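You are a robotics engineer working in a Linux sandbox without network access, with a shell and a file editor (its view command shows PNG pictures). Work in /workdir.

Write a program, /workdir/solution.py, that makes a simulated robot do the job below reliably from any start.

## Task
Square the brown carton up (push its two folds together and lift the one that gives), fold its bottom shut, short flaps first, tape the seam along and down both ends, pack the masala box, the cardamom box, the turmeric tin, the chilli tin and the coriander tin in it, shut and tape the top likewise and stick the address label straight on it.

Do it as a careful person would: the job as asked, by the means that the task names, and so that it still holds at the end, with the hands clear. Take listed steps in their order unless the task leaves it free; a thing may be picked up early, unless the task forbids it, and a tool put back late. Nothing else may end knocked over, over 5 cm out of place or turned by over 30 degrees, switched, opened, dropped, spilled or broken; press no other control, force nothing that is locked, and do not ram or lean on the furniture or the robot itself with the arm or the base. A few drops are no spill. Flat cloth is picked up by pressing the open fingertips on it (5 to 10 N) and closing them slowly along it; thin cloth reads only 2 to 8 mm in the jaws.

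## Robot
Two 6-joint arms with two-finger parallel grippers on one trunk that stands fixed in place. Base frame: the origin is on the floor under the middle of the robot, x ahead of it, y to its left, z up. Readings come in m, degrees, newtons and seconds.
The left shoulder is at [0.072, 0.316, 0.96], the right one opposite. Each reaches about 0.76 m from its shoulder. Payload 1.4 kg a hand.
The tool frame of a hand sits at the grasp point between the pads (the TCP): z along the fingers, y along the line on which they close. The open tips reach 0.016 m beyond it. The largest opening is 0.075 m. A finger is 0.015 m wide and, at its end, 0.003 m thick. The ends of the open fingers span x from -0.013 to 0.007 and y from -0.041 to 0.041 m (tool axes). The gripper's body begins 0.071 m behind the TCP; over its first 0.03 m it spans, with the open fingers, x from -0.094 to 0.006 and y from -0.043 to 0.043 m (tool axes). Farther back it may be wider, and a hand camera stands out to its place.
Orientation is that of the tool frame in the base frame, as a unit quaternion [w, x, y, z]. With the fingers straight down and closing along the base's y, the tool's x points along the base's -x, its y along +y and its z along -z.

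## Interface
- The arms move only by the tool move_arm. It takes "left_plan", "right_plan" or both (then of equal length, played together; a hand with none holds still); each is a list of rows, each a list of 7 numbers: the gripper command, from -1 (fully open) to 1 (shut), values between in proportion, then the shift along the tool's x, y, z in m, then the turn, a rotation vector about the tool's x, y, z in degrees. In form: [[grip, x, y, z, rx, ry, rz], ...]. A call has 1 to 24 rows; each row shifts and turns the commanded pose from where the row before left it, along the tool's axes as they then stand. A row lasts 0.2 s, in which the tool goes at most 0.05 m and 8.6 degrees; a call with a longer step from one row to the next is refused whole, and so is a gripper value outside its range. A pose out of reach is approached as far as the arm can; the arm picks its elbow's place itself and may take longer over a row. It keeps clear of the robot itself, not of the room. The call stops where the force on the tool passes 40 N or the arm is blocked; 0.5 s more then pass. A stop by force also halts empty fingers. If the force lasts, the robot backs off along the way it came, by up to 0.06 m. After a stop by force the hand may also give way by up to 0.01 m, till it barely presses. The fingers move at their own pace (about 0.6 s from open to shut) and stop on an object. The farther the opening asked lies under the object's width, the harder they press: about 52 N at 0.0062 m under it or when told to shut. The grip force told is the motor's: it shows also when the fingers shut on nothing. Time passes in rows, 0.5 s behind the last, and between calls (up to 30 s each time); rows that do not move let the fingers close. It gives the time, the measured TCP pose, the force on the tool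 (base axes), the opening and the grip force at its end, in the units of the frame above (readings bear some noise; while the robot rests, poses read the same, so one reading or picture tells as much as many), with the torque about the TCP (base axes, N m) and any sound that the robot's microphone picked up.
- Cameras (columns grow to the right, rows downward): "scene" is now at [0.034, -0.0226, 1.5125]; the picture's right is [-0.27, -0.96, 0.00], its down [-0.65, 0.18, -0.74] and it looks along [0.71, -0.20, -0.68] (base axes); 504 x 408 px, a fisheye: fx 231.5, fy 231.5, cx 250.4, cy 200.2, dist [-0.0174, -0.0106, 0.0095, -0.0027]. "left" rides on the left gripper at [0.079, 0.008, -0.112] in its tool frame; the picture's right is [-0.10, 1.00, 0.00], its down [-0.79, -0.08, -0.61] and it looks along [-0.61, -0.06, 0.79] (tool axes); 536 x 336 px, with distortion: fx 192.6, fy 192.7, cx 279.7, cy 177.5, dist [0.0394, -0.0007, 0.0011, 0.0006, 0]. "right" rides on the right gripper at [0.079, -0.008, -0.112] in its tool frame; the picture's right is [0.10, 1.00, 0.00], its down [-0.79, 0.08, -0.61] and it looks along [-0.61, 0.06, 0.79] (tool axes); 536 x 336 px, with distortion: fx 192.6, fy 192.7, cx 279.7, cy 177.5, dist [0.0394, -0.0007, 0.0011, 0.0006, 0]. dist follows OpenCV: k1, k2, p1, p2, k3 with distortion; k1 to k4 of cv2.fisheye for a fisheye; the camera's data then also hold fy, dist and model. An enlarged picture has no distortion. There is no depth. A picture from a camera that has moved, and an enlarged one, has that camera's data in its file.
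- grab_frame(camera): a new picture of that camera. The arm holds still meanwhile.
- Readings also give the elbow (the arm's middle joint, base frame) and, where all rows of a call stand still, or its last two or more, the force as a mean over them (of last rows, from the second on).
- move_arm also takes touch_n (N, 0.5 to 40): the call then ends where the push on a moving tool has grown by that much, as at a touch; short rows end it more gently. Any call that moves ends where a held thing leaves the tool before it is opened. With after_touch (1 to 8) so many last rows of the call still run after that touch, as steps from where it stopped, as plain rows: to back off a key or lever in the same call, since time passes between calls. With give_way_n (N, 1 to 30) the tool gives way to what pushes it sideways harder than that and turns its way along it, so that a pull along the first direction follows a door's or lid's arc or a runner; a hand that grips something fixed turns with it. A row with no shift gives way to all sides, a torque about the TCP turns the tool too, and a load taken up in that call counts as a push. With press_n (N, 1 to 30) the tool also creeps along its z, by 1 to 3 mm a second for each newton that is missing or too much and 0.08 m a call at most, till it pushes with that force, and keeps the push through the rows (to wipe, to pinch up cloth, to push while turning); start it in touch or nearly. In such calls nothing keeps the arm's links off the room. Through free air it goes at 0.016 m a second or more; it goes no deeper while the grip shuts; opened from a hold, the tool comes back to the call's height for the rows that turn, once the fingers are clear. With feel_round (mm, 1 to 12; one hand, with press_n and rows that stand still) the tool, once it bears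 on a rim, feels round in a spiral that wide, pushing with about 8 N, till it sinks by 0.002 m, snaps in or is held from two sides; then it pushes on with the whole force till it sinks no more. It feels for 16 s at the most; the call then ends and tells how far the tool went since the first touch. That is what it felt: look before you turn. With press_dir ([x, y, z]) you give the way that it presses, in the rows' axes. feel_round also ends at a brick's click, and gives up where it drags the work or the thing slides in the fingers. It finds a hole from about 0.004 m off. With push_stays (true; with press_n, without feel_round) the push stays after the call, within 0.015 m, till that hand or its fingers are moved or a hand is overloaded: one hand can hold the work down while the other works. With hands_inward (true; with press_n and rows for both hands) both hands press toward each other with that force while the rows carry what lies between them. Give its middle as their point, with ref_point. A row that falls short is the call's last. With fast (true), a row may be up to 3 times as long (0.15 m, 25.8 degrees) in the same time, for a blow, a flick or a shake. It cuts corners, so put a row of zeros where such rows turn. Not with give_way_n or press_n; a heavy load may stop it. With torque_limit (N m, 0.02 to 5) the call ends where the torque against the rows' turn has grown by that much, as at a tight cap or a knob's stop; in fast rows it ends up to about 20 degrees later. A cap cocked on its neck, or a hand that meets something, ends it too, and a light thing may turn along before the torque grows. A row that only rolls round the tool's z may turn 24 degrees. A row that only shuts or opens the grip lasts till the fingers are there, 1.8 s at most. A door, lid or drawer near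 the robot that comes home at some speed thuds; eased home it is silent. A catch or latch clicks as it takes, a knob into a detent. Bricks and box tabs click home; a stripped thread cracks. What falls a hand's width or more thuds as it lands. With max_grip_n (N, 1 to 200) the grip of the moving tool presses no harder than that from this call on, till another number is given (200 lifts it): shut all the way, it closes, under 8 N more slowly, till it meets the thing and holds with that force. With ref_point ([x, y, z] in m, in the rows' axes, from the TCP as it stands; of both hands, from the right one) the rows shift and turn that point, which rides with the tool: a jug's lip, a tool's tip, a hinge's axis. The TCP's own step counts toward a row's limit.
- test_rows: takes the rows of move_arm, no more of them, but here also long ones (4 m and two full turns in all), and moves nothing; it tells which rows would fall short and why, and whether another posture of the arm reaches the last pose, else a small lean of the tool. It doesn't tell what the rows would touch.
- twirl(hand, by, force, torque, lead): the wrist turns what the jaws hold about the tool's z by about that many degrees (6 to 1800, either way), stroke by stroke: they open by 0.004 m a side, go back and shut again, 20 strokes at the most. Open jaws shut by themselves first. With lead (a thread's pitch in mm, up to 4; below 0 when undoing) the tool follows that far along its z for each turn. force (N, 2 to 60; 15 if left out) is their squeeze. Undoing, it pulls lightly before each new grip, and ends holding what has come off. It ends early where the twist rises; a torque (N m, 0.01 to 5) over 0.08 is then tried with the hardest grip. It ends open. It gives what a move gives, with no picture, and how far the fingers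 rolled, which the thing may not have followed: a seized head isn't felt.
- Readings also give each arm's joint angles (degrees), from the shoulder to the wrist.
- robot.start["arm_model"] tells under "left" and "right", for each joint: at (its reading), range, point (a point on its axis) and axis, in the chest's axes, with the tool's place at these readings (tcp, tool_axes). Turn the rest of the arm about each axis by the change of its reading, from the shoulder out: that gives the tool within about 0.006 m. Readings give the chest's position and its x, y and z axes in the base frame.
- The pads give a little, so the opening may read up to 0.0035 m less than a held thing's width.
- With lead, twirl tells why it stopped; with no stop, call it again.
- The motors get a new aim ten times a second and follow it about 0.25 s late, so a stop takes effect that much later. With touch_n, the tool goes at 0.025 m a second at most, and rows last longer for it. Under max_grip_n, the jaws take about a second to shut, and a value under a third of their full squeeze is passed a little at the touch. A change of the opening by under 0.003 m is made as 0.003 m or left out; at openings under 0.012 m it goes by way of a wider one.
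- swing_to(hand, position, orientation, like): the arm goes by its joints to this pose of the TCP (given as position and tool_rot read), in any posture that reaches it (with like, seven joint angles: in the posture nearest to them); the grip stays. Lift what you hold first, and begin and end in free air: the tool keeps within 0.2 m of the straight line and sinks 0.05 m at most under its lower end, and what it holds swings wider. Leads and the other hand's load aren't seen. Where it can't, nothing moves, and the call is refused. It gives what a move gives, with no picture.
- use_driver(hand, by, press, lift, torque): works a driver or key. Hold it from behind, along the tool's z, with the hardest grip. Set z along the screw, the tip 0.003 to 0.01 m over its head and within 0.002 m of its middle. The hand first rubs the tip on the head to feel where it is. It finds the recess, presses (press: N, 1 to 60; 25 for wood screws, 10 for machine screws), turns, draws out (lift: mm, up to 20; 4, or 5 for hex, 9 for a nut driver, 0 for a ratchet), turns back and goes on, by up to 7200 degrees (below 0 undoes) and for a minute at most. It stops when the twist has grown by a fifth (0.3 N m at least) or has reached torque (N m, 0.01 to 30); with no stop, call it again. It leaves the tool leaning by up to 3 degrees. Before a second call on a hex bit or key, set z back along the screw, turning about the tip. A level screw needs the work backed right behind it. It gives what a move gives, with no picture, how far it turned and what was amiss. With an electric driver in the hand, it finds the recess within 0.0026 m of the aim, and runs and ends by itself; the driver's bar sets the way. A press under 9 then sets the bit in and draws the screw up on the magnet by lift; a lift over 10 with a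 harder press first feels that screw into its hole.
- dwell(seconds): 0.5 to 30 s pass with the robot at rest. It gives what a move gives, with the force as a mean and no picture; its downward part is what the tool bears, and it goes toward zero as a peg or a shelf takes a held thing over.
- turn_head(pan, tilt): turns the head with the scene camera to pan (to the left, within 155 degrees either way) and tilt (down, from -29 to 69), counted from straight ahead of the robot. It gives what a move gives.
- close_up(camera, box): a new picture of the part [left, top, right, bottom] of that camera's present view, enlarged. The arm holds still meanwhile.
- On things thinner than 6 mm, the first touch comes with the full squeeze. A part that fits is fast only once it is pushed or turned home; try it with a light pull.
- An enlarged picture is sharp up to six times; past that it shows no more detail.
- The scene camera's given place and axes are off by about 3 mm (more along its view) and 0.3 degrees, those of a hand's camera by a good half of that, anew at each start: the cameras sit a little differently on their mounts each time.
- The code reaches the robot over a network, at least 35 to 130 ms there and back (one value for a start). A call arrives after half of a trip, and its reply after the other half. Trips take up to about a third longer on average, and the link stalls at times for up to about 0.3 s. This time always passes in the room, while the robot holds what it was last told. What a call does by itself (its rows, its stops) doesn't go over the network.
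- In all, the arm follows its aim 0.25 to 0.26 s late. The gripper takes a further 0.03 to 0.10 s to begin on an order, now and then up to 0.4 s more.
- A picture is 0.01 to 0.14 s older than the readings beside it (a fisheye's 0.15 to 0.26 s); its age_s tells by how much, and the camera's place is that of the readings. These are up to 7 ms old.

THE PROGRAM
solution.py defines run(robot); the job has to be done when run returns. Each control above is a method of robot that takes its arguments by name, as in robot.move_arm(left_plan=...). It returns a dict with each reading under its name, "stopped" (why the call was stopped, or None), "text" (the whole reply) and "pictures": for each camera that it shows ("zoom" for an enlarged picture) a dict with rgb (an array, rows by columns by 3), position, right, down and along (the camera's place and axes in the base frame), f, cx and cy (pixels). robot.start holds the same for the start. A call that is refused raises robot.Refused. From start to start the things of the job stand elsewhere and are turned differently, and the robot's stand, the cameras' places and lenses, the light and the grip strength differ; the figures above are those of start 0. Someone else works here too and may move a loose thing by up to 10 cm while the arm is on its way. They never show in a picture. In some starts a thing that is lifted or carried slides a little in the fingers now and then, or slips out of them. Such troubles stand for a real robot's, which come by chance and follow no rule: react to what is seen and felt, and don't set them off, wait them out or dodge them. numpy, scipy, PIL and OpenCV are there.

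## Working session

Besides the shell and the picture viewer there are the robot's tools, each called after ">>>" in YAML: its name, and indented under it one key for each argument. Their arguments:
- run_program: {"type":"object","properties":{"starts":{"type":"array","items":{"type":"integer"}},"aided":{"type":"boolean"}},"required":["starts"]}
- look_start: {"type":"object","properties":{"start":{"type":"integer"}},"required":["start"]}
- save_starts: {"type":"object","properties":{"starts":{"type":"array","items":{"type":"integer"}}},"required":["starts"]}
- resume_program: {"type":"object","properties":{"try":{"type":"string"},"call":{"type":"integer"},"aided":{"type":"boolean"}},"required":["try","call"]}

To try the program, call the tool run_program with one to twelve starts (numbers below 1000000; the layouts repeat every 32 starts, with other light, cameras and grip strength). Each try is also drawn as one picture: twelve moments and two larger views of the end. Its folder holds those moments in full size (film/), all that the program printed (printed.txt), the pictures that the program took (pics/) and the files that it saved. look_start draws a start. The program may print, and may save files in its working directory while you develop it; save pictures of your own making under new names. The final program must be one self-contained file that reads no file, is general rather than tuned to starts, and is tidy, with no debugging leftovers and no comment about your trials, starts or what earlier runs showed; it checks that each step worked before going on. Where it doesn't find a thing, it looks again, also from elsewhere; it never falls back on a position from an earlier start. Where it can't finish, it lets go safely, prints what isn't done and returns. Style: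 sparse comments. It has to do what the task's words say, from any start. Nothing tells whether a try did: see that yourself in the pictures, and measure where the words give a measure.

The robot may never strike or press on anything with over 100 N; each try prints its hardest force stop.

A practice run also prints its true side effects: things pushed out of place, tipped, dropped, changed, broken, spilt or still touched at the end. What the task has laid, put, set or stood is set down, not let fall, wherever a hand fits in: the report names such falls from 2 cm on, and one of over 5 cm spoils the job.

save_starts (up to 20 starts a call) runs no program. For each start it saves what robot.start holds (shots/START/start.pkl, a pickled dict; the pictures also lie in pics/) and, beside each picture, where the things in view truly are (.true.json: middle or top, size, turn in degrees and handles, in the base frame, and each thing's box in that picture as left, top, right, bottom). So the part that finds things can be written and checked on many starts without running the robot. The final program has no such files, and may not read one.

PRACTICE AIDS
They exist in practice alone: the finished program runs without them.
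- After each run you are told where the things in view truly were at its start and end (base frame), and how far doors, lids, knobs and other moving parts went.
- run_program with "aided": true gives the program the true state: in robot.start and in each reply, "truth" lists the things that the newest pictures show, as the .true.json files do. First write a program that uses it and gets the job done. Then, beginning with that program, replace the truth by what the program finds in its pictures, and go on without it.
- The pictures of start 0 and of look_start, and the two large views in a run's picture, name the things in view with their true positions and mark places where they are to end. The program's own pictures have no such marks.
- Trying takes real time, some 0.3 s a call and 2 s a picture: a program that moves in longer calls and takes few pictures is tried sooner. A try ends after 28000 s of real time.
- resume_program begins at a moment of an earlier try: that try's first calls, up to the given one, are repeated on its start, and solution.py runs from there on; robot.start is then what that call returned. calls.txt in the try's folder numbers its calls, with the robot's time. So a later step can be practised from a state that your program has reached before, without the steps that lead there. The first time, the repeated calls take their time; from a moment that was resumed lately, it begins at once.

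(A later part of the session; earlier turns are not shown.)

```bash
cd /workdir/dev; sed -n 1,430p job.py
```

```text
class Failed(Exception):
    pass


BENCH = (0.435, 0.015, 151.5)


class Box:
    """The standing carton: t runs along the seam to the robot's left, n across it away from the robot."""

    def __init__(self, x, y, yaw, rim):
        self.c, self.yaw = vec(x, y, rim), yaw
        self.t = yawed(yaw) @ X
        self.n = np.cross(self.t, Z)

    def at(self, s=0.0, w=0.0, h=0.0):
        return self.c + s * self.t + w * self.n + h * Z

    def local(self, p):
        return (p - self.c) @ np.column_stack([self.t, self.n, Z])

    def block(self, above, around=0.0):
        high = self.c[2] + above - TABLE
        return [(self.at(h=above - high / 2), yawed(self.yaw), vec(LENGTH + around, WIDTH + around, high))]


def slab(pose, size, shift=(0, 0, 0)):
    """The block of a thing that stands on the table."""
    return vec(*pose[:2], TABLE + size[2] / 2) + yawed(pose[2]) @ shift, yawed(pose[2]), np.array(size)


def goods_blocks(name, pose):
    size = GOODS[name][0]
    return [slab(pose, size)] if size is PACKET else [slab((*pose[:2], a), size * (0.92, 0.4, 1)) for a in (0, 45, 90, 135)]


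GUN_BLOCKS = np.array([[(0.037, 0.0085, 0.029), (0.112, 0.112, 0.058)], [(0.115, -0.038, 0.029), (0.08, 0.05, 0.058)],
                       [(-0.084, -0.0178, 0.029), (0.14, 0.026, 0.026)]])


def fingertip(arm, tip, R, push=None):
    """Waypoint that puts the shut fingers' tip there, pushing with that force."""
    p = tip - 0.016 * R[:, 2]
    return (*((p, R) if push is None else arm.loaded(p, R, (push, tip))), 1)


class Bench(Body):
    """Knows where things are on the table."""

    def __init__(self, robot):
        super().__init__(robot)
        self.goods = {}
        self.gun = self.label = self.flat = None

    def rest(self, *arms):
        for a in arms or (self.L, self.R):
            p = vec(0.0, 0.54 if a is self.L else -0.44, 0.96)
            if np.linalg.norm(a.p - p) > 0.04:
                self.travel({a: (p, down(105 * a.side))})

    def get_clear(self, a):
        a.resync()
        ways = (Z,) if len(a.load) else (Z - a.R[:, 2], Z)
        places = np.array([a.p] + [a.p + d * way for d in (0.04, 0.08, 0.12) for way in ways])
        leant = np.array([a.leant(p, a.R) for p in places])
        k = np.argmax(np.minimum(self.room(a, a.chain.ik(places, leant)[0], a.gap), 0.02))
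        if k:
            self.go(a, places[k], leant[k], step=0.02, strict=False)

    def set_down_here(self, a):
        a.resync()
        with suppress(Upset):
            self.go(a, lifted(a.p, TABLE + 0.02), step=0.005, touch_n=12)
        a.let_go()
        self.go(a, grip=opening(a.gap + 0.025))
        self.get_clear(a)

    def back_off(self):
        """Takes the hands clear; what they carry goes back where it came from."""
        arms = sorted((self.L, self.R), key=lambda a: len(a.load))
        for a in arms:
            a.resync()
        self.move({a: [(None, None, a.grip if len(a.load) else min(a.grip, opening(a.gap + 0.025)))] for a in arms}, strict=False)
        for a in arms:
            for _ in range(3):
                with suppress(Upset):
                    self.get_clear(a)
                    if a.put_back:
                        a.put_back()
                    if not len(a.load):
                        self.rest(a)
                    break
            if a.put_back:
                self.set_down_here(a)

    def persist(self, step, *args, review=lambda: False):
        """Repeats a step that is upset, unless the review then finds it done."""
        for left in (3, 2, 1, 0):
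            try:
                return step(*args)
            except Upset as trouble:
                print('UPSET', step.__name__, args[:1], trouble)  #D
                self.back_off()
                if review():
                    return None
                if not left:
                    raise Failed(str(trouble))

    def attempt(self, step, *args):
        """Runs a step whose outcome is then looked at."""
        try:
            step(*args)
            self.rest()
        except Upset as trouble:
            print('UPSET', getattr(step, 'func', step).__name__, trouble)  #D
            self.back_off()

    def until(self, done, failure, step, *args, tries=5):
        for _ in range(tries):
            self.attempt(step, *args)
            if done():
                return
            print('AGAIN', failure)  #D
        raise Failed(failure)

    def without_arms(self, pic, spare=0.008):
        for a in (self.L, self.R):
            centres, radii = a.balls(a.q, a.gap, loaded=False)
            pic.cover(centres[0], radii + spare)
        return pic

    def look(self, at, half=80):
        """An enlarged picture from the head."""
        u = np.clip(self.whole.project(at), half, np.array(self.whole.rgb.shape[1::-1]) - half)
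        reply = self.robot.close_up(camera='scene', box=[float(v) for v in (*(u - half), *(u + half))])
        pic = self.without_arms(Picture(reply['pictures']['zoom'], self.whole.blue, self.mount))
        shot(self, pic, reply)  #D
        return pic

    def glance(self, arm, blue=None):
        reply = self.robot.grab_frame(camera=arm.name)
        pic = Picture(reply['pictures'][arm.name], blue)
        shot(self, pic, reply)  #D
        return pic

    def on_table(self, p):
        x, low, high = self.card
        return self.edge - 0.02 < p[0] < (x - 0.01 if low - 0.02 < p[1] < high + 0.02 else 0.85) and self.ends[0] < p[1] < self.ends[1]

    def note_card(self, x, low, high):
        self.card = x, low, high
        self.blocks['card'] = [(vec(x - 0.006, (low + high) / 2, TABLE) + rot(Y, 26) @ (0.06, 0, 0.15), rot(Y, 26), vec(0.12, high - low, 0.3))]

    def survey(self):
        self.blocks['unseen'] = [slab((0.6, 0, 0), (0.8, 1.5, 0.09)), slab((0.8, 0, 0), (0.3, 0.6, 0.3)), slab((0.3, -0.72, 0), (1.5, 0.2, 1))]
        self.take(self.robot.turn_head(pan=0, tilt=58))
        self.persist(self.rest)
        frame = self.robot.grab_frame(camera='scene')['pictures']['scene']
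        self.mount = find_mount(self.without_arms(Picture(frame)))
        self.whole = Picture(frame, mount=self.mount)
        shot(self, self.whole)  #D
        self.edge, *self.ends, (x, low, high) = find_table(self.whole)
        del self.blocks['unseen']
        self.note_card(x, low, high)
        upright = self.whole.mask([CORNERS * (0.08, high - low, 0.3) + (x + 0.05, (low + high) / 2, TABLE + 0.15)])
        self.drawings = cv2.dilate(upright & (self.whole.card() > 0.1), np.ones((3, 3), np.uint8))
        self.blocks['wall'] = [slab((0.3, self.ends[0] - 0.12, 0), (1.5, 0.2, 1))]
        print('table', round(self.edge, 3), np.round(self.ends, 3), np.round(self.card, 3), (1000 * self.mount).round(1))  #D
        self.see_goods(*GOODS)
        self.see_gun()
        self.see_feeder()
        self.see_flat()
        self.gun_home = self.gun

    def search(self, what, places, find):
        """Looks at one place after the other till find makes something of the picture."""
        for at, half in places:
            self.picture = self.look(vec(*at, TABLE + 0.03), half)
            if (found := find(self.picture)) is not None:
                return found
            for a in (self.L, self.R):
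                if not len(a.load) and self.room(a, a.q, a.gap)[0] > 0.01:
                    self.persist(self.rest, a)
        raise Failed(f'{what} is not to be seen')

    def note(self, name, pose):
        self.goods[name], self.blocks[name] = pose, goods_blocks(name, pose)

    def see_goods(self, *names):
        missing = list(names)

        def find(pic):
            for name in list(missing):
                if (pose := find_goods(pic, name, lambda p: self.on_table(p) and p[1] > -0.12)) is not None:
                    err(self, name, pose)  #D
                    self.note(name, pose)
                    missing.remove(name)
            return None if missing else True

        self.search('one of the goods', (((0.42, 0.33), 100), ((0.35, 0.5), 65), ((0.6, 0.3), 65), ((0.45, 0.05), 80)), find)

    def note_gun(self, pose):
        p, G = gun_frame(pose)
        self.gun, self.blocks['gun'] = pose, [(p + G @ middle, G, size) for middle, size in GUN_BLOCKS]

    def see_gun(self):
        def find(pic):
            pose = find_fallen_gun(pic)
            return find_gun(pic, self.on_table) if pose is None or gun_frame(pose)[1][2, 2] > 0.95 and pose[5] < 0.05 else pose

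        self.note_gun(self.search('the tape gun', (((0.45, -0.27), 85), ((0.45, -0.1), 125)), find))
        p, G = gun_frame(self.gun)
        self.note_card(self.card[0] - 1.1 * min(outside(p + GUN_HULL @ G.T, *self.blocks['card'][0]).min(), 0), *self.card[1:])
        gunseen(self)  #D

    def see_feeder(self):
        self.label = self.search('the label', (((0.42, -0.42), 80), ((0.45, -0.35), 115)),
                                 lambda pic: find_label(pic, lambda p: self.on_table(p) and p[1] < -0.1))
        self.blocks['feeder'] = [slab(self.label, (0.12, 0.118, 0.075), (0.026, 0, 0)), slab(self.label, (0.114, 0.076, 0.075))]
        err(self, 'address label', self.label)  #D

    def see_flat(self):
        self.flat = self.search('the flat carton', (((0.42, 0.04), 85), ((0.45, 0.04), 115)), lambda pic: find_flat(pic, self.on_table))
        self.tube = vec(*self.flat, 2)
        self.blocks['carton'] = [slab(self.flat, (0.253, 0.37, 0.012))]
        err(self, 'flat', self.flat)  #D


GRASP_Z = TABLE + 0.028


class Handler(Bench):
    """Picks up and sets down the packets and tins with the left hand."""

    def best_pose(self, p, R, cost, gap, ignore, clear=0.012):
        """Index of the cheapest of these left-hand poses that is in reach, also from above, and has room."""
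        L = self.L
        (q, margin), (above, margin_above) = L.chain.ik(p, R), L.chain.ik(p + 0.055 * Z, R)
        ok = np.flatnonzero(np.minimum(margin, margin_above) > 4)
        cost = cost + np.abs(q[:, 5]) * 0.6
        ok = ok[np.argsort(cost[ok])][:400]
        if len(ok):
            room, by_carton = (np.min([self.room(L, k[ok], gap, ignore=('table', soft, *ignore)) for k in (q, above)], axis=0) for soft in ('carton', ''))
            if room.max() > 0:
                return ok[np.argmin(cost[ok] + 300 * (np.maximum(clear - room, 0) - np.minimum(by_carton, 0)) + 50 * (room < 0))]

    def grasp(self, name, pitches, rolls=(0,)):
        """Orientation in which to take it, and its turn against the hand; None if there is none."""
        pose = self.goods[name]
        p = vec(*pose[:2], GRASP_Z)
        if GOODS[name][0] is TIN:
            yaws = [(heading(p - self.L.chain.base) + a, 0) for a in range(-90, 91, 15)]
        else:
            yaws = [(pose[2] + k + a, abs(a) / 7) for k in (0, 180) for a in (0, -11, 11, -22, 22)]
        ways = [(yawed(y) @ rot(Y, -a) @ rot(X, r) @ down(), c + abs(a - pitches[0]) / 10 + abs(r) / 4, a)
                for y, c in yaws for a in pitches for r in rolls]
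        R, cost, pitch = (np.array(v) for v in zip(*ways))
        k = self.best_pose(np.tile(p, (len(R), 1)), R, cost, 0.075, (name,))
        return None if k is None else (R[k], pitch[k])

    def pick(self, name, way):
        L, pose = self.L, self.goods[name]
        aim, (R, pitch) = vec(*pose[:2], GRASP_Z), way
        self.travel({L: (aim + 0.055 * Z, R, -1)})
        self.settle(L, within=0.004)
        off, turned = find_goods_near(self.glance(L), name, pose) or (Z, 0)
        across = unit(R[:, 1] * (1, 1, 0))
        print('hover', name, pitch, round(1000 * off @ across), round(1000 * np.linalg.norm(off)), round(turned))  #D
        if abs(off @ across) > 0.02 or np.linalg.norm(off) > 0.03 or abs(turned) > 15 + pitch / 3:
            raise Upset(f'the {name} has been moved')
        aim = aim + across * (off @ across)
        self.go(L, aim, step=0.014, touch_n=24)
        self.go(L, grip=1, max_grip_n=25)
        st(self, 'grip', L)  #D
        if not 0.03 < L.gap < 0.068:
            raise Upset(f'the {name} was missed')
        del self.blocks[name]
        L.load, L.put_back = np.array([[x, 0, 0.004, 0.026] for x in (-0.02, 0.02)]), lambda: self.lay(name, pose, aim, R)
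        self.go(L, aim + 0.045 * Z, step=0.025)

    def put(self, p, gap=0.075):
        L = self.L
        self.go(L, p + 0.008 * Z, step=0.014)
        self.go(L, p - np.clip(L.p[2] - L.cp[2], -0.004, 0.008) * Z, step=0.008)
        st(self, 'put', L)  #D
        L.let_go()
        self.go(L, grip=opening(gap))

    def lay(self, name, pose, p, R):
        self.travel({self.L: (p + 0.045 * Z, R)})
        self.settle(self.L, within=0.004)
        self.put(p - 0.001 * Z)
        self.note(name, pose)
        self.go(self.L, p + 0.06 * Z)

    def set_aside(self, name, zones):
        """Moves it to a free place near the left arm that lies in none of the zones."""
        L = self.L
        old = self.goods[name]
        way = self.grasp(name, range(0, 60, 8), (0, -12, 12))
        if way is None:
            raise Failed(f'the {name} is out of reach')
        spots = np.array([(x, y, GRASP_Z) for x in np.arange(self.edge + 0.045, 0.6, 0.015) for y in np.arange(0.3, self.ends[1] - 0.05, 0.015)])
        size = 0.03 if GOODS[name][0] is TIN else 0.045
        spots = spots[np.min([outside(spots, *k) for k in zones], axis=0) > size + 0.012]
        spare = np.min([np.full(len(spots), 1.0)] + [outside(spots, *k) for n in self.goods if n != name for k in self.blocks[n]], axis=0) - size
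        reach = np.linalg.norm((spots - L.chain.base)[:, :2], axis=1)
        cost = 100 * np.maximum(0.04 - spare, 0) + 40 * np.maximum(reach - (0.44 if size < 0.04 else 0.5), 0) + 1e3 * (spare < 0.008)
        cost += 3 * np.linalg.norm(spots[:, :2] - old[:2], axis=1) + 40 * np.maximum(0.27 - reach, 0)
        ahead = heading(np.cross(way[0][:, 1], Z))
        ways = [(spots[k], yawed(y - ahead) @ way[0], cost[k], y) for k in np.argsort(cost)[:40]
                for y in heading(spots[k] - L.chain.base) + vec(0, -20, 20, -40, 40)]
        p, R, cost, yaw = (np.array(v) for v in zip(*ways))
        if (k := self.best_pose(p, R, cost, 0.075, (name,))) is None:
            raise Failed(f'there is no free place for the {name}')
        self.pick(name, way)
        self.lay(name, vec(*p[k, :2], yaw[k] * (size > 0.04)), p[k], R[k])

    def clear(self, zones):
        for _ in range(12):
            inside = [n for n, pose in self.goods.items() if min(outside(goods_shape(n, pose)[0], *k).min() for k in zones) < -0.004]
            if not inside:
                return
            try:
                self.set_aside(min(inside, key=lambda n: (self.grasp(n, range(0, 60, 8), (0, -12, 12)) is None, -self.goods[n][1])), zones)
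            except Upset as trouble:
                print('UPSET', trouble)  #D
                self.back_off()
                self.see_goods(*self.goods)
        raise Failed('the goods could not be moved out of the way')


BENCH_ZONES = [slab((0.41, 0.035, 0), (0.42, 0.47, 0.2)), slab((0.7, 0, 0), (0.3, 0.38, 0.2))]


class Squarer(Handler):
    """Makes a standing tube of the flat carton."""

    def flat_goal(self):
        """Where the right hand has room at the fold."""
        x = max(0.385, self.edge + 0.08)
        for y in np.arange(0, 0.16, 0.01):
            q, _ = self.R.chain.ik(vec(x + 0.01, y - 0.21, TABLE + 0.018), rot(X, -4) @ down())
            if self.room(self.R, q, 0, ignore=('table', 'carton', *GOODS))[0] > 0.016:
                break
        return vec(x, y, 0)

    def flat_zones(self):
        goal = self.flat_goal()
        way = [self.flat + (goal - self.flat) * (min(2 * s, 1), min(2 * s, 1), s) for s in np.linspace(0, 1, 9)]
        return [*BENCH_ZONES, slab(goal, (0.15, 0.16, 0.2), (0.04, 0.25, 0)), slab(goal, (0.29, 0.49, 0.2), (0, 0.025, 0)),
                *(slab(pose, (0.28, 0.4, 0.2)) for pose in way)]

    def slide_flat(self):
        """Draws the flat carton in front of the robot, under a fingertip of each hand."""
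        arms = (self.L, self.R)
        for _ in range(5):
            self.see_flat()
            off = self.flat_goal() - self.flat
            if -0.025 < off[0] < 0.015 and -0.025 < off[1] < 0.008 and abs(off[2]) < 6:
                return
            self.clear(self.flat_zones())
            by = np.clip(off[2], -42, 42)

            def tip(a, s):
                return lifted(self.flat + off * min(1.6 * s, 1), TABLE + 0.008) + yawed(by * (s - 0.5)) @ vec(-0.03, 0.095 * a.side, 0)

            def press(a, s, h=0.0, force=0.0, draw=0.0):
                push = draw * unit(tip(a, s) - tip(a, s - 0.5) + 1e-6) - force * Z
                return fingertip(a, tip(a, s) + h * Z, a.leant(tip(a, s) + 0.07 * Z, down()), push)

            self.travel({a: press(a, 0, 0.04) for a in arms})
            self.settle(*arms, within=0.004)
            deep = self.feel({a: press(a, 0) for a in arms}, -Z)
            self.move({a: [press(a, s, -deep[a], 7, 3.5) for s in np.linspace(0, 1, 6)[1:]] for a in arms}, step=0.016, rest=1)
            st(self, 'drawn')  #D
            self.move({a: [press(a, 1, -deep[a], 3), press(a, 1, 0.05)] for a in arms}, step=0.016)
            self.rest()
        raise Failed('the flat carton could not be drawn into reach')

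    def see_tube(self, near):
        self.tube = self.search('the carton', ((near[:2] + (0.02, 0.05), 85), (near[:2], 115)),
                                lambda pic: find_tube(pic.ignore(self.whole, self.drawings), near))
        s, c = sincos(self.tube[3])
        self.blocks['carton'] = [slab(self.tube, (0.253, LENGTH + WIDTH * abs(c), WIDTH * s + 0.005), (0, 0.075 - 0.075 * c, 0))]
        err(self, 'tube', self.tube)  #D

    def backstop(self, pose, force, off=0.0, h=0.0):
        """The left fingertip on the table at the fold that stays down."""
        F = yawed(pose[2])
        tip = vec(*pose[:2], self.floor + h) + F @ vec(0, 0.187 + off, 0)
        return fingertip(self.L, tip, F @ rot(X, -48) @ rot(Y, -5) @ down(), F @ vec(0, -force, -7 * (force > 0)))

    def lift_fold(self, tilt, squeeze):
        """Pushes the folds together and raises the right one."""
        L, R, pose = self.L, self.R, self.flat
        F = yawed(pose[2])
        fold, self.floor = vec(*pose[:2], TABLE) - 0.187 * F[:, 1], TABLE

        def push(force, inward, up, lean, onto=0.0):
            tip = fold + F @ vec(0, inward, up)
            return fingertip(R, tip, R.leant(tip + 0.016 * Z, F @ rot(X, lean) @ rot(Y, -5) @ down()), F @ vec(0, force, -onto))

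        def arc(angle, force):
            s, c = sincos(angle)
            return push(force, WIDTH * (1 - c), WIDTH * s - 0.004, 10)

        self.travel({L: self.backstop(pose, 0, 0.018, 0.03), R: push(0, -0.016, 0.04, 6)})
        self.settle(L, R)
        deep = self.feel({L: self.backstop(pose, 0, 0.018), R: push(0, -0.016, 0, tilt)}, -Z)
        self.floor, fold = TABLE - deep[L], fold - deep[R] * Z
        self.move({L: [self.backstop(pose, 7)], R: [push(7, 0, 0, tilt, 3)]}, step=0.006, rest=1)
        print('deep', deep.values()), st(self, 'touch')  #D
        fold = fold + F[:, 1] * ((R.tip - fold) @ F[:, 1])
        pose = pose + F[:, 1] * ((L.tip - lifted(pose, 0)) @ F[:, 1] - 0.187)
        self.move({L: [self.backstop(pose, f) for f in (14, squeeze, squeeze, squeeze)],
                   R: [push(14, 0, 0.015, tilt), push(squeeze, 0, 0.02, tilt), push(squeeze, 0, 0.022, tilt + 6), push(squeeze, 0, 0.025, tilt + 12)]},
                  step=0.005, turn=2, rest=1, strict=False)
        st(self, 'squeezed'), tr(self, 'now', 'brown carton')  #D
        angles = (22, 38, 55, 72, 88, 72, 55, 40)
        self.move({L: [self.backstop(pose, 6)] * len(angles), R: [arc(a, 8 if k < 2 else 4) for k, a in enumerate(angles)]}, step=0.014)
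        tr(self, 'now', 'brown carton')  #D
        self.move({L: [self.backstop(pose, 0, 0.015, 0.004), self.backstop(pose, 0, 0.05, 0.07)], R: [push(0, -0.01, 0.075, 10), push(0, -0.02, 0.16, 10)]}, step=0.02)

    def overbend(self, most):
        """Shears the tube past square, so that it springs back to square."""
        L, R, pose = self.L, self.R, self.tube.copy()
        F = yawed(pose[2])
```

```bash
cd /workdir/dev; sed -n 431,820p job.py
```

```text
        def hook(angle, h=0.0, back=0.0, push=(0, 0, 0)):
            s, c = sincos(angle)
            corner = vec(*pose[:2], TABLE) + F @ vec(0, -0.037 - WIDTH * c - back, WIDTH * s + np.interp(angle, (50, 80), (0, 0.0065)) + h)
            Rh = R.leant(corner + vec(0, 0.02, 0.02), F @ rot(X, np.interp(angle, (70, 110), (30, 20))) @ rot(Y, -10) @ down(), 3)
            ahead, up = Rh[:, 1] @ F[:, 1], Rh[2, 1]
            upper = corner + 0.042 * (ahead + up * min(c / s, up / ahead)) * F[:, 1]
            return (*R.loaded(upper - Rh @ vec(0, 0.021, 0.016), Rh, (F @ push, corner)), opening(0.042))

        start = np.clip(pose[3], 18, 90)
        self.travel({L: self.backstop(pose, 0, 0.025, 0.03), R: hook(start, 0.035, 0.03)})
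        self.settle(L, R)
        self.move({L: [self.backstop(pose, 0, 0.02, 0.002), self.backstop(pose, 0, 0, 0.002)], R: [hook(start, 0, 0.03), hook(start, 0, 0.006)]}, step=0.01)
        angles = np.linspace(start, 100, 5)[1:]
        self.move({L: [self.backstop(pose, 3)] * 4, R: [hook(a, push=(0, 3, -np.interp(a, (50, 90), (0, 10)))) for a in angles]}, step=0.014, rest=1)
        st(self, 'hooked'), tr(self, 'now', 'brown carton')  #D
        pose[:3] += F[:, 1] * np.clip((L.tip - lifted(pose, 0)) @ F[:, 1] - 0.187, 0, 0.02)
        self.move({L: [self.backstop(pose, 0, 0.04, 0.03), self.backstop(pose, 0, 0.13, 0.12)]})
        self.rest(L)
        self.move({R: [hook(a, push=(0, 1, -10)) for a in np.linspace(100, most, 5)[1:]]}, step=0.012, rest=8)
        st(self, 'over', R), tr(self, 'now', 'brown carton')  #D
        self.move({R: [hook(120), hook(100, 0.004), hook(80, 0.01), hook(75, 0.05, 0.03)]}, step=0.016)

    def square(self):
        lifts, bends = [(-4, 23), (-8, 26), (0, 26), (-4, 29), (-4, 26)], [136, 141, 145, 145]
        while lifts and bends:
            if self.tube[3] < 15 or self.tube[3] < 45 and np.linalg.norm((self.tube[:3] - self.flat_goal()) * (1, 1, 0.003)) > 0.06:
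                self.persist(self.slide_flat)
                self.clear(self.flat_zones())
                self.attempt(self.lift_fold, *lifts.pop(0))
            else:
                self.clear([slab(self.tube, (0.15, 0.16, 0.2), (0.04, 0.24, 0)), slab(self.tube, (0.29, 0.49, 0.2), (0, 0.025, 0)), *BENCH_ZONES])
                self.attempt(self.overbend, bends.pop(0))
            self.see_tube(self.tube)
            if self.tube[3] > 78:
                return
        raise Failed('the carton does not stay square')


ROLLER = vec(0.1425, -0.0505, 0.029)
CARRY_GRIP = (vec(-0.085, -0.0178, 0.026), down())
TAPE_GRIP = (vec(-0.047, -0.0178, 0.027), rot(Y, -15) @ tool(-Z, X))
GRIPS = [(vec(x, -0.0178, 0.026), yawed(a) @ rot(Y, b) @ rot(X, c) @ down())
         for b in (0, -18, 18, -36, 36) for c in (0, -18, 18) for x in (-0.085, -0.11) for a in (0, 180)]
GUN_BALLS = np.array([(x, -0.0178, 0.029, 0.017) for x in np.linspace(-0.14, -0.03, 6)]
                     + [(0.037 + 0.04 * np.cos(a), 0.0085 + 0.04 * np.sin(a), z, 0.015) for a in np.linspace(0, 6, 12) for z in (0.014, 0.044)]
                     + [(x, y, z, 0.012) for x, y in ((0.1425, -0.0505), (0.12, -0.04), (0.1, -0.03)) for z in (0.011, 0.047)])


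def gun_hold(pose, grip, h=0.0):
    p, G = gun_frame(pose)
    return p + h * Z + G @ grip[0], G @ grip[1]


def odd_grips():
    """All grips on the handle, and then on the roll, that keep the hand off the rest of the gun."""
    handle = [(vec(x, -0.0178, 0.029), rot(X, c) @ yawed(a) @ rot(Y, b) @ down())
              for b in (0, -20, 20, -40, 40, -55, 55) for x in (-0.07, -0.05, -0.095, -0.12) for c in (0, 90, 180, 270) for a in (0, 180)]
    roll = [(vec(0.037, 0.0085, 0.028) + 0.035 * (d := yawed(a) @ X), tool(-d, k * np.cross(d, Z))) for a in range(0, 360, 20) for k in (1, -1)]
    hand = hand_spheres(0.075)
    return [(at, Q) for at, Q in handle + roll
            if min((outside(at + hand[:, :3] @ Q.T, middle, np.eye(3), size) - hand[:, 3]).min() for middle, size in GUN_BLOCKS) > 0.004]


class Gunner(Squarer):
    """Handles the tape gun with the right hand."""

    def gun_room(self, poses):
        """At 1 the gun lies well on the table and clear of everything."""
        balls = np.array([placed([GUN_BALLS[:, :3]], k)[0] for k in poses])
        spare = [np.min([(outside(balls, *k) - GUN_BALLS[:, 3]).min(1) for k in blocks], axis=0) for blocks in
                 (self.blocks['feeder'] + self.blocks['card'], Box(*BENCH, TABLE + HEIGHT).block(0) + self.blocks['carton'])]
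        return np.min([spare[0] / 0.016, spare[1] / 0.035, (balls[:, 6:, 0].min(1) - self.edge) / 0.012], axis=0)

    def parking(self):
        """A place for the gun, clear of the carton, at which the hand can take it either way round."""
        poses = np.array([(x, y, a) for x in np.arange(0.3, 0.5, 0.015) for y in np.arange(-0.3, -0.12, 0.015) for a in range(-75, -24, 5)])
        holds = [[np.array(v) for v in zip(*(gun_hold(k, grip, h) for k in poses))] for grip in (CARRY_GRIP, TAPE_GRIP) for h in (0, 0.065)]
        margin = np.min([self.R.margin(*hold) for hold in holds], axis=0)
        worth = np.minimum(margin / 6, self.gun_room(poses)).clip(None, 1.5) - np.linalg.norm(poses[:, :2] - (0.37, -0.24), axis=1)
        for k in np.argsort(-worth)[:60]:
            if worth[k] > 0.2 and self.ease(poses[k], (CARRY_GRIP, TAPE_GRIP)).min() > 0.9:
                print('parking', poses[k], worth[k].round(2))  #D
                return poses[k]
        raise Failed('there is no room for the tape gun')

    def take_gun(self, grip):
        R = self.R
        p, Rg = gun_hold(self.gun, grip)
        self.travel({R: (p + 0.06 * Z, Rg, opening(0.056))})
        self.settle(R)
        pic = self.without_arms(self.glance(R), 0.002)
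        seen = find_gun(pic, lambda q: True, [self.gun])
        off = None if seen is None else Rg.T @ (gun_hold(seen, grip)[0] - p)
        print('gun hover', seen is not None and ((1000 * off).round(), round(wrap(seen[2] - self.gun[2]), 1)))  #D
        if off is None or np.linalg.norm(off) > 0.022 or abs(wrap(seen[2] - self.gun[2])) > 12:
            raise Upset('the tape gun has been moved')
        self.tint = pic.blue
        self.lift_gun(p + 0.7 * lifted(Rg @ off, 0), grip, 0.04)

    def take_fallen_gun(self, grip):
        R = self.R
        p, Rg = gun_hold(self.gun, grip)
        self.travel({R: (p - 0.07 * Rg[:, 2], Rg, -1)})
        self.settle(R, within=0.003)
        seen = find_fallen_gun(self.without_arms(self.glance(R), 0.002), [self.gun])
        off = np.zeros(3) if seen is None else Rg.T @ (gun_hold(seen, grip)[0] - p)
        print('fallen hover', mm(off))  #D
        self.lift_gun(p + Rg @ (np.clip(off, -0.025, 0.025) * (0.6, 0.8, 0.3)), grip, 0.064)

    def lift_gun(self, p, grip, widest):
        R = self.R
        self.go(R, p, step=0.012)
        self.go(R, grip=1, max_grip_n=200)
        st(self, 'gun', R)  #D
        if not 0.015 < R.gap < widest:
            raise Upset('the tape gun was missed')
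        del self.blocks['gun']
        self.hold_gun(grip)
        self.taping, R.put_back = grip is TAPE_GRIP, partial(self.lay_gun, self.gun)
        self.red = self.taping and gun_red(self.in_hand())
        self.go(R, p + 0.06 * Z, step=0.02)

    def in_hand(self):
        return self.without_arms(self.glance(self.R, self.tint), 0.002)

    def hold_gun(self, grip):
        self.grip, self.R.load = grip, np.c_[(GUN_BALLS[:, :3] - grip[0]) @ grip[1], GUN_BALLS[:, 3]]

    def gun_slid(self):
        """The hand's camera shows the gun as before, as long as the grip holds."""
        if self.taping:
            red = gun_red(pic := self.in_hand())
            print('same grip', round((red & self.red).sum() / (red | self.red).sum(), 2))  #D
            if (red & self.red).sum() < 0.7 * (red | self.red).sum():
                self.red = red
                self.hold_gun(find_grip(pic, self.R.p, self.R.R, self.grip))
                return True

    def on_gun(self, points):
        return self.R.p + (points - self.grip[0]) @ self.grip[1] @ self.R.R.T

    def lay_gun(self, pose):
        R = self.R
        self.gun_slid()
        self.travel({R: gun_hold(pose, self.grip, 0.055)})
        if self.gun_slid():
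            self.travel({R: gun_hold(pose, self.grip, 0.055)})
        self.settle(R, within=0.003)
        unsure = len(pose) > 3 or self.taping and self.grip is not TAPE_GRIP
        self.go(R, *gun_hold(pose, self.grip, -0.001 - 0.01 * unsure), step=0.01, rest=1, strict=False)
        st(self, 'laid', R)  #D
        R.let_go()
        self.note_gun(pose)
        if len(pose) > 3:
            return self.let_tip(pose)
        self.go(R, grip=opening(0.056))
        self.go(R, R.p + 0.07 * Z, step=0.025)

    def let_tip(self, pose):
        """The open hand sinks with the gun, so that the lower finger comes free."""
        R = self.R
        fall = (gun_hold(pose, self.grip)[0] - gun_hold(pose[:3], self.grip)[0])[2] * (abs(pose[4]) < 70)
        low = R.p - np.clip(self.rooms(R, R.q, 0.075)['table'][0] - 0.003, 0, max(fall, 0)) * Z
        self.move({R: [(None, None, opening(R.gap + 0.01)), (low, None, -1)]}, step=0.008, rest=2, strict=False)
        self.go(R, low - 0.07 * R.R[:, 2], step=0.012)

    def ease(self, pose, grips):
        """How well each grip takes the gun there: at 1 it has all the reach and room that it needs, below 0 too little."""
        p, Q = (np.array(v) for v in zip(*(gun_hold(pose, grip, h) for h in (0, 0.06) for grip in grips)))
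        q, margin = self.R.chain.ik(p, Q)
        return np.minimum(margin / 3, self.room(self.R, q, 0.056, ignore=('table', 'gun')) / 0.01 + 1).reshape(2, -1).min(0).clip(None, 1)

    def can_hold(self, p, Q):
        """Which of these poses the open hand can enter and rise from."""
        able = np.ones(len(p), bool)
        for at in (p, p - 0.07 * Q[:, :, 2], p + 0.05 * Z):
            q, margin = self.R.chain.ik(at, Q)
            able &= margin > 2
            if able.any():
                able[able] = self.room(self.R, q[able], 0.075, ignore=('gun',)) > 0.001
        return able

    def right_gun(self):
        """Sets the fallen gun down as nearly flat as the arm can; it tips the rest of the way."""
        grips = odd_grips()
        grips = [grips[k] for k in np.flatnonzero(self.can_hold(*map(np.array, zip(*(gun_hold(self.gun, g) for g in grips)))))]
        places = [self.free_place(yaw, 1) for yaw in range(-180, 180, 20)]
        ways = [(gun_frame(pose := (*place, pitch, roll, 0))[0][2] - 0.02 * min(room, 1) + abs(wrap(place[2] - self.park[2])) / 9000, pose)
                for place, room in zip(places, self.gun_room(places)) for pitch in (0, 12, 25) for roll in (0, -15, 15, -30, 30, -45, 45, -60, 60, -90, 90)]
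        for _, pose in sorted(ways, key=lambda w: w[0] + abs(w[1][4]) / 2000) * bool(grips):
            if (able := self.can_hold(*map(np.array, zip(*(gun_hold(pose, g) for g in grips))))).any():
                print('right gun', len(grips), np.round(pose, 3), mm(grips[able.argmax()][0]), grips[able.argmax()][1][:, 2].round(2))  #D
                self.take_fallen_gun(grips[able.argmax()])
                return self.lay_gun(np.array(pose))
        raise Failed('the tape gun has fallen out of reach')

    def move_gun(self, goal):
        """Takes the gun to the goal or, if no grip does for both places, a part of the way."""
        if len(self.gun) > 3:
            return self.right_gun()
        here = self.ease(self.gun, GRIPS)
        for share in (1, 0.7, 0.4, 0):
            pose = goal if share == 1 else self.free_place(goal[2], share)
            if (ease := np.minimum(here, self.ease(pose, GRIPS))).max() > 0:
                grip = GRIPS[np.argmax(ease > 0.4 * ease.max())]
                print('gun move', self.gun.round(3), pose.round(3), np.argmax(ease > 0.4 * ease.max()), ease[0].round(2), ease.max().round(2))  #D
                self.take_gun(grip)
                return self.lay_gun(pose)
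        self.gun = vec(*self.gun, 0, 0, 0)
        self.right_gun()

    def free_place(self, yaw, share):
        yaw = self.gun[2] + share * wrap(yaw - self.gun[2])
        poses = np.array([(x, y, yaw) for x in np.arange(0.3, 0.5, 0.02) for y in np.arange(-0.4, -0.12, 0.02)])
        return poses[np.argmax(np.minimum(self.gun_room(poses), 1) - np.linalg.norm(poses[:, :2] - self.park[:2], axis=1))]

    def gun_at(self, goal):
        self.persist(self.rest, self.R)
        self.see_gun()
        return len(self.gun) == 3 and np.linalg.norm(self.gun[:2] - goal[:2]) < 0.018 and abs(wrap(self.gun[2] - goal[2])) < 8

    def bring_gun(self, goal):
        if not self.gun_at(goal):
            self.until(lambda: self.gun_at(goal), 'the tape gun is not in its place', self.move_gun, goal, tries=8)

    def park_gun(self):
        self.park = self.parking()
        self.bring_gun(self.park)


UPSIDE_RIM, RIM = TABLE + HEIGHT + FLAP, TABLE + HEIGHT + 0.002
WIDE_LOOKS = (((0.45, 0.04), 90), ((0.45, 0.04), 125))


def flap_hold(yaw, pitch):
    """The right hand on a flap that leads off toward yaw, pitched down."""
    F = yawed(yaw) @ rot(Y, pitch)
    z = F @ yawed(35) @ X
    return tool(z, np.cross(z, F[:, 2]))


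class Folder(Gunner):
    """Stands the carton up, folds its flaps and turns it over."""

    def see_box(self, rim, flaps, near=None, span=45):
        near = vec(*self.box.c[:2], self.box.yaw) if near is None else np.array(near)
        for _ in range(2):
            pose = self.search('the carton', ((near[:2] + (0.04, 0), 75), (near[:2], 115)),
                               lambda pic: find_box(pic.ignore(self.whole, self.drawings), near, rim, flaps, span))
            if np.linalg.norm(pose[:2] - near[:2]) < 0.07:
                break
            near[:2] = pose[:2]
        self.note_box(pose, rim)

    def on_box(self, step, *args):
        self.persist(step, *args, review=lambda: self.see_box(self.box.c[2], self.flaps))

    def box_at(self, pose, within, degrees):
        return np.linalg.norm(self.box.c[:2] - pose[:2]) < within and abs(wrap(self.box.yaw - pose[2], 180)) < degrees

    def note_box(self, pose, rim):
        self.box, self.shear, self.flaps = Box(*pose[:3], rim), pose[3], pose[4:]
        self.blocks['carton'] = self.box.block(FLAP * sincos(min(abs(self.flaps)))[1], 0.01 - 2 * FLAP * min(sincos(min(self.flaps))[0], 0))
        err(self, 'box', pose)  #D

    def stands(self):
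        """Tells whether the tube stands; if not, it notes where it lies."""
        def find(pic):
            score = carton_score(pic.ignore(self.whole, self.drawings)) * pic.free
            standing, lying = find_box(pic, vec(*BENCH), UPSIDE_RIM, (0, 0, 0, 0), 90), find_tube(pic, self.tube)
            worth = [-np.inf if standing is None else pic.total(score, box_shape(standing, UPSIDE_RIM)),
                     -np.inf if lying is None else pic.total(score, tube_shape(lying))]
            print('stands', np.round(worth), standing if worth[0] > worth[1] else lying)  #D
            return None if max(worth) < 0 else (worth[0] > worth[1], standing, lying)

        stands, standing, lying = self.search('the carton', WIDE_LOOKS, find)
        if stands:
            self.note_box(standing, UPSIDE_RIM)
        else:
            self.see_tube(lying)
        return stands

    def take_flap(self, edge, yaw, pitch):
        R, hold, lying = self.R, flap_hold(yaw, pitch), pitch < 60
        g = edge + 0.014 * (yawed(yaw) @ X if lying else -Z)
        self.travel({R: (g - 0.055 * hold[:, 2], hold, opening(0.05))})
        self.settle(R, within=0.003)
        self.go(R, g + 0.008 * lying * Z, step=0.012)
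        self.move({R: [(g + h * lying * pitch / 22 * Z, hold, grip) for h, grip in ((0.013, 0.4), (0.019, 0.9), (0.021, 1))]}, max_grip_n=200, rest=2)
        st(self, 'flap', R), tr(self, 'now', 'brown carton'), print('pitch', pitch)  #D
        if not 0.0008 < R.gap < 0.008:
            raise Upset('the flap was missed')
        return g

    def stand_up(self, edge, yaw, end):
        """Takes the lying carton by the edge of its upper flap and raises it till it hangs over end."""
        def room(pitch):
            hold = flap_hold(yaw, pitch)
            return self.room(self.R, self.R.chain.ik(edge + 0.008 * Z - 0.03 * hold[:, 2], hold)[0], 0.05, ignore=('carton',))[0]

        low = next((a for a in range(22, 40, 3) if room(a) > 0.014), 40)
        g = self.take_flap(edge, yaw, low)
        top = max(g[2] + 0.07, end[2] + 0.04)
        steps = ((0.1, g[2] + 0.013 + low / 1000, low + 2), (0.35, (g[2] + 2 * top) / 3, max(low + 2, 32)), (0.6, top, 48), (0.85, top, 68), (1, end[2] + 0.012, 88))
        self.move({self.R: [(lifted(g + (end - g) * s, z), flap_hold(yaw + (-25 - yaw) * s, pitch)) for s, z, pitch in steps]}, step=0.016, turn=5)
        st(self, 'hung', self.R), tr(self, 'now', 'brown carton')  #D

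    def set_down(self, edge, yaw):
        """Sets the hanging carton down with the held flap's edge there, facing yaw."""
        R, hold = self.R, flap_hold(yaw, 88)
        self.go(R, edge + 0.012 * Z, hold, step=0.016, turn=6)
        self.settle(R, within=0.004)
        self.go(R, edge - 0.016 * Z, step=0.008, touch_n=22, strict=False)
        st(self, 'set', R), tr(self, 'now', 'brown carton')  #D
        self.go(R, grip=opening(0.04))
        self.blocks['carton'] = Box(*BENCH, edge[2]).block(0, 0.01)
        self.go(R, R.cp - 0.05 * hold[:, 2])
        self.rest()

    def raise_tube(self):
        s, c = sincos(self.tube[3])
        edge = vec(*self.tube[:2], TABLE + 0.002) + yawed(self.tube[2]) @ vec(-HEIGHT / 2 - FLAP, 0.085 - WIDTH * c, WIDTH * s)
        goal = Box(*BENCH, UPSIDE_RIM)
        self.stand_up(edge, self.tube[2], vec(0.44, 0.01, UPSIDE_RIM + FLAP))
        self.set_down(goal.at(-0.01, -WIDTH / 2, FLAP), heading(-goal.n))

    def stand_tube(self):
        self.see_tube(self.tube)
        for _ in range(4):
            if self.tube[3] < 65:
                self.square()
            self.attempt(self.raise_tube)
            if self.stands():
                return
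        raise Failed('the carton could not be stood up')

    def fetch_box(self):
        """Carries the standing carton back to its place by one of its flaps."""
        def flaps(box, shear):
            across = yawed(-shear) @ box.n
            return [(box.at(h=FLAP) + s * half, heading(s * out)) for s in (1, -1)
                    for half, out in ((across * WIDTH / 2, box.n), (box.t * LENGTH / 2, np.cross(Z, across)))]

        def lean(edge, yaw):
            Q = self.R.leant(edge, flap_hold(yaw, 88), 1)
            return np.linalg.norm(turn_between(Q, flap_hold(yaw, 88))) + 90 * (self.R.margin(edge, Q) < 0)

        now, goal = flaps(self.box, self.shear), flaps(Box(*BENCH, self.box.c[2]), self.shear)
        ways = [(a, b) for i, a in enumerate(now) for b in goal[i % 2::2]]
        start, end = min(ways, key=lambda w: lean(*w[0]) + lean(*w[1]) + abs(wrap(w[0][1] - w[1][1])) / 30)
        print('fetch', mm(start[0]), round(start[1]), round(end[1]), round(lean(*start)), round(lean(*end)))  #D
        if lean(*start) + lean(*end) > 35:
            raise Failed('the carton is out of reach')
        grip = self.take_flap(*start, 88)
        self.move({self.R: [(grip + 0.026 * Z,), ((grip + end[0]) / 2 + 0.019 * Z, flap_hold(start[1] + wrap(end[1] - start[1]) / 2, 88))]}, step=0.016, turn=6)
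        self.set_down(*end)

    def shear_back(self):
        """Holds both long flaps, carries the tube to its place and bends it a little past square."""
        L, R = self.L, self.R
        rim, past = self.box.c[2], np.clip(0.9 * self.shear + 9 * np.sign(self.shear), -35, 35) * (abs(self.shear) > 2.5)
        now, goal = vec(*self.box.c[:2], self.box.yaw, self.shear), vec(*BENCH, -past)

        def holds(pose, back=0.0, gap=0.0):
            box = Box(*pose[:3], rim + FLAP - 0.016)
            half = (WIDTH / 2 + 0.001) * yawed(-pose[3]) @ box.n
            hands = {L: (box.c + half, tool(-Z - 0.6 * box.t - 0.1 * box.n, box.t)), R: (box.c - half, flap_hold(box.yaw - 270, 95))}
            return {a: (p - back * Q[:, 2], Q, opening(gap)) for a, (p, Q) in hands.items()}

        self.travel(holds(now, 0.055, 0.045))
        self.settle(L, R, within=0.003)
        self.play(holds(now, 0, 0.045), step=0.014)
        self.play(holds(now), max_grip_n=200)
        st(self, 'both'), tr(self, 'now', 'brown carton')  #D
        if not all(0.0008 < a.gap < 0.008 for a in (L, R)):
            raise Upset('a flap was missed')
        self.play(*(holds(now + (goal - now) * s) for s in (0.25, 0.5, 0.75, 1)), step=0.012, turn=4, rest=3)
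        st(self, 'bent'), tr(self, 'now', 'brown carton')  #D
        self.play(holds((*BENCH, 0)), step=0.012, rest=1)
        self.play(holds((*BENCH, 0), 0, 0.035))
        self.blocks['carton'] = Box(*BENCH, rim).block(FLAP, 0.01)
        self.play(holds((*BENCH, 0), 0.055, 0.035))
        self.move({a: [(a.cp + 0.03 * Z,)] for a in (L, R)})

    def true_tube(self, flaps, slack=1):
        """A little shear may stay: the short flaps take it out as they go in."""
        for k in range(6):
            if abs(self.shear) < 3.5 * slack + 3 * k and self.box_at(BENCH, 0.02 * slack, 6 * slack):
                return
```

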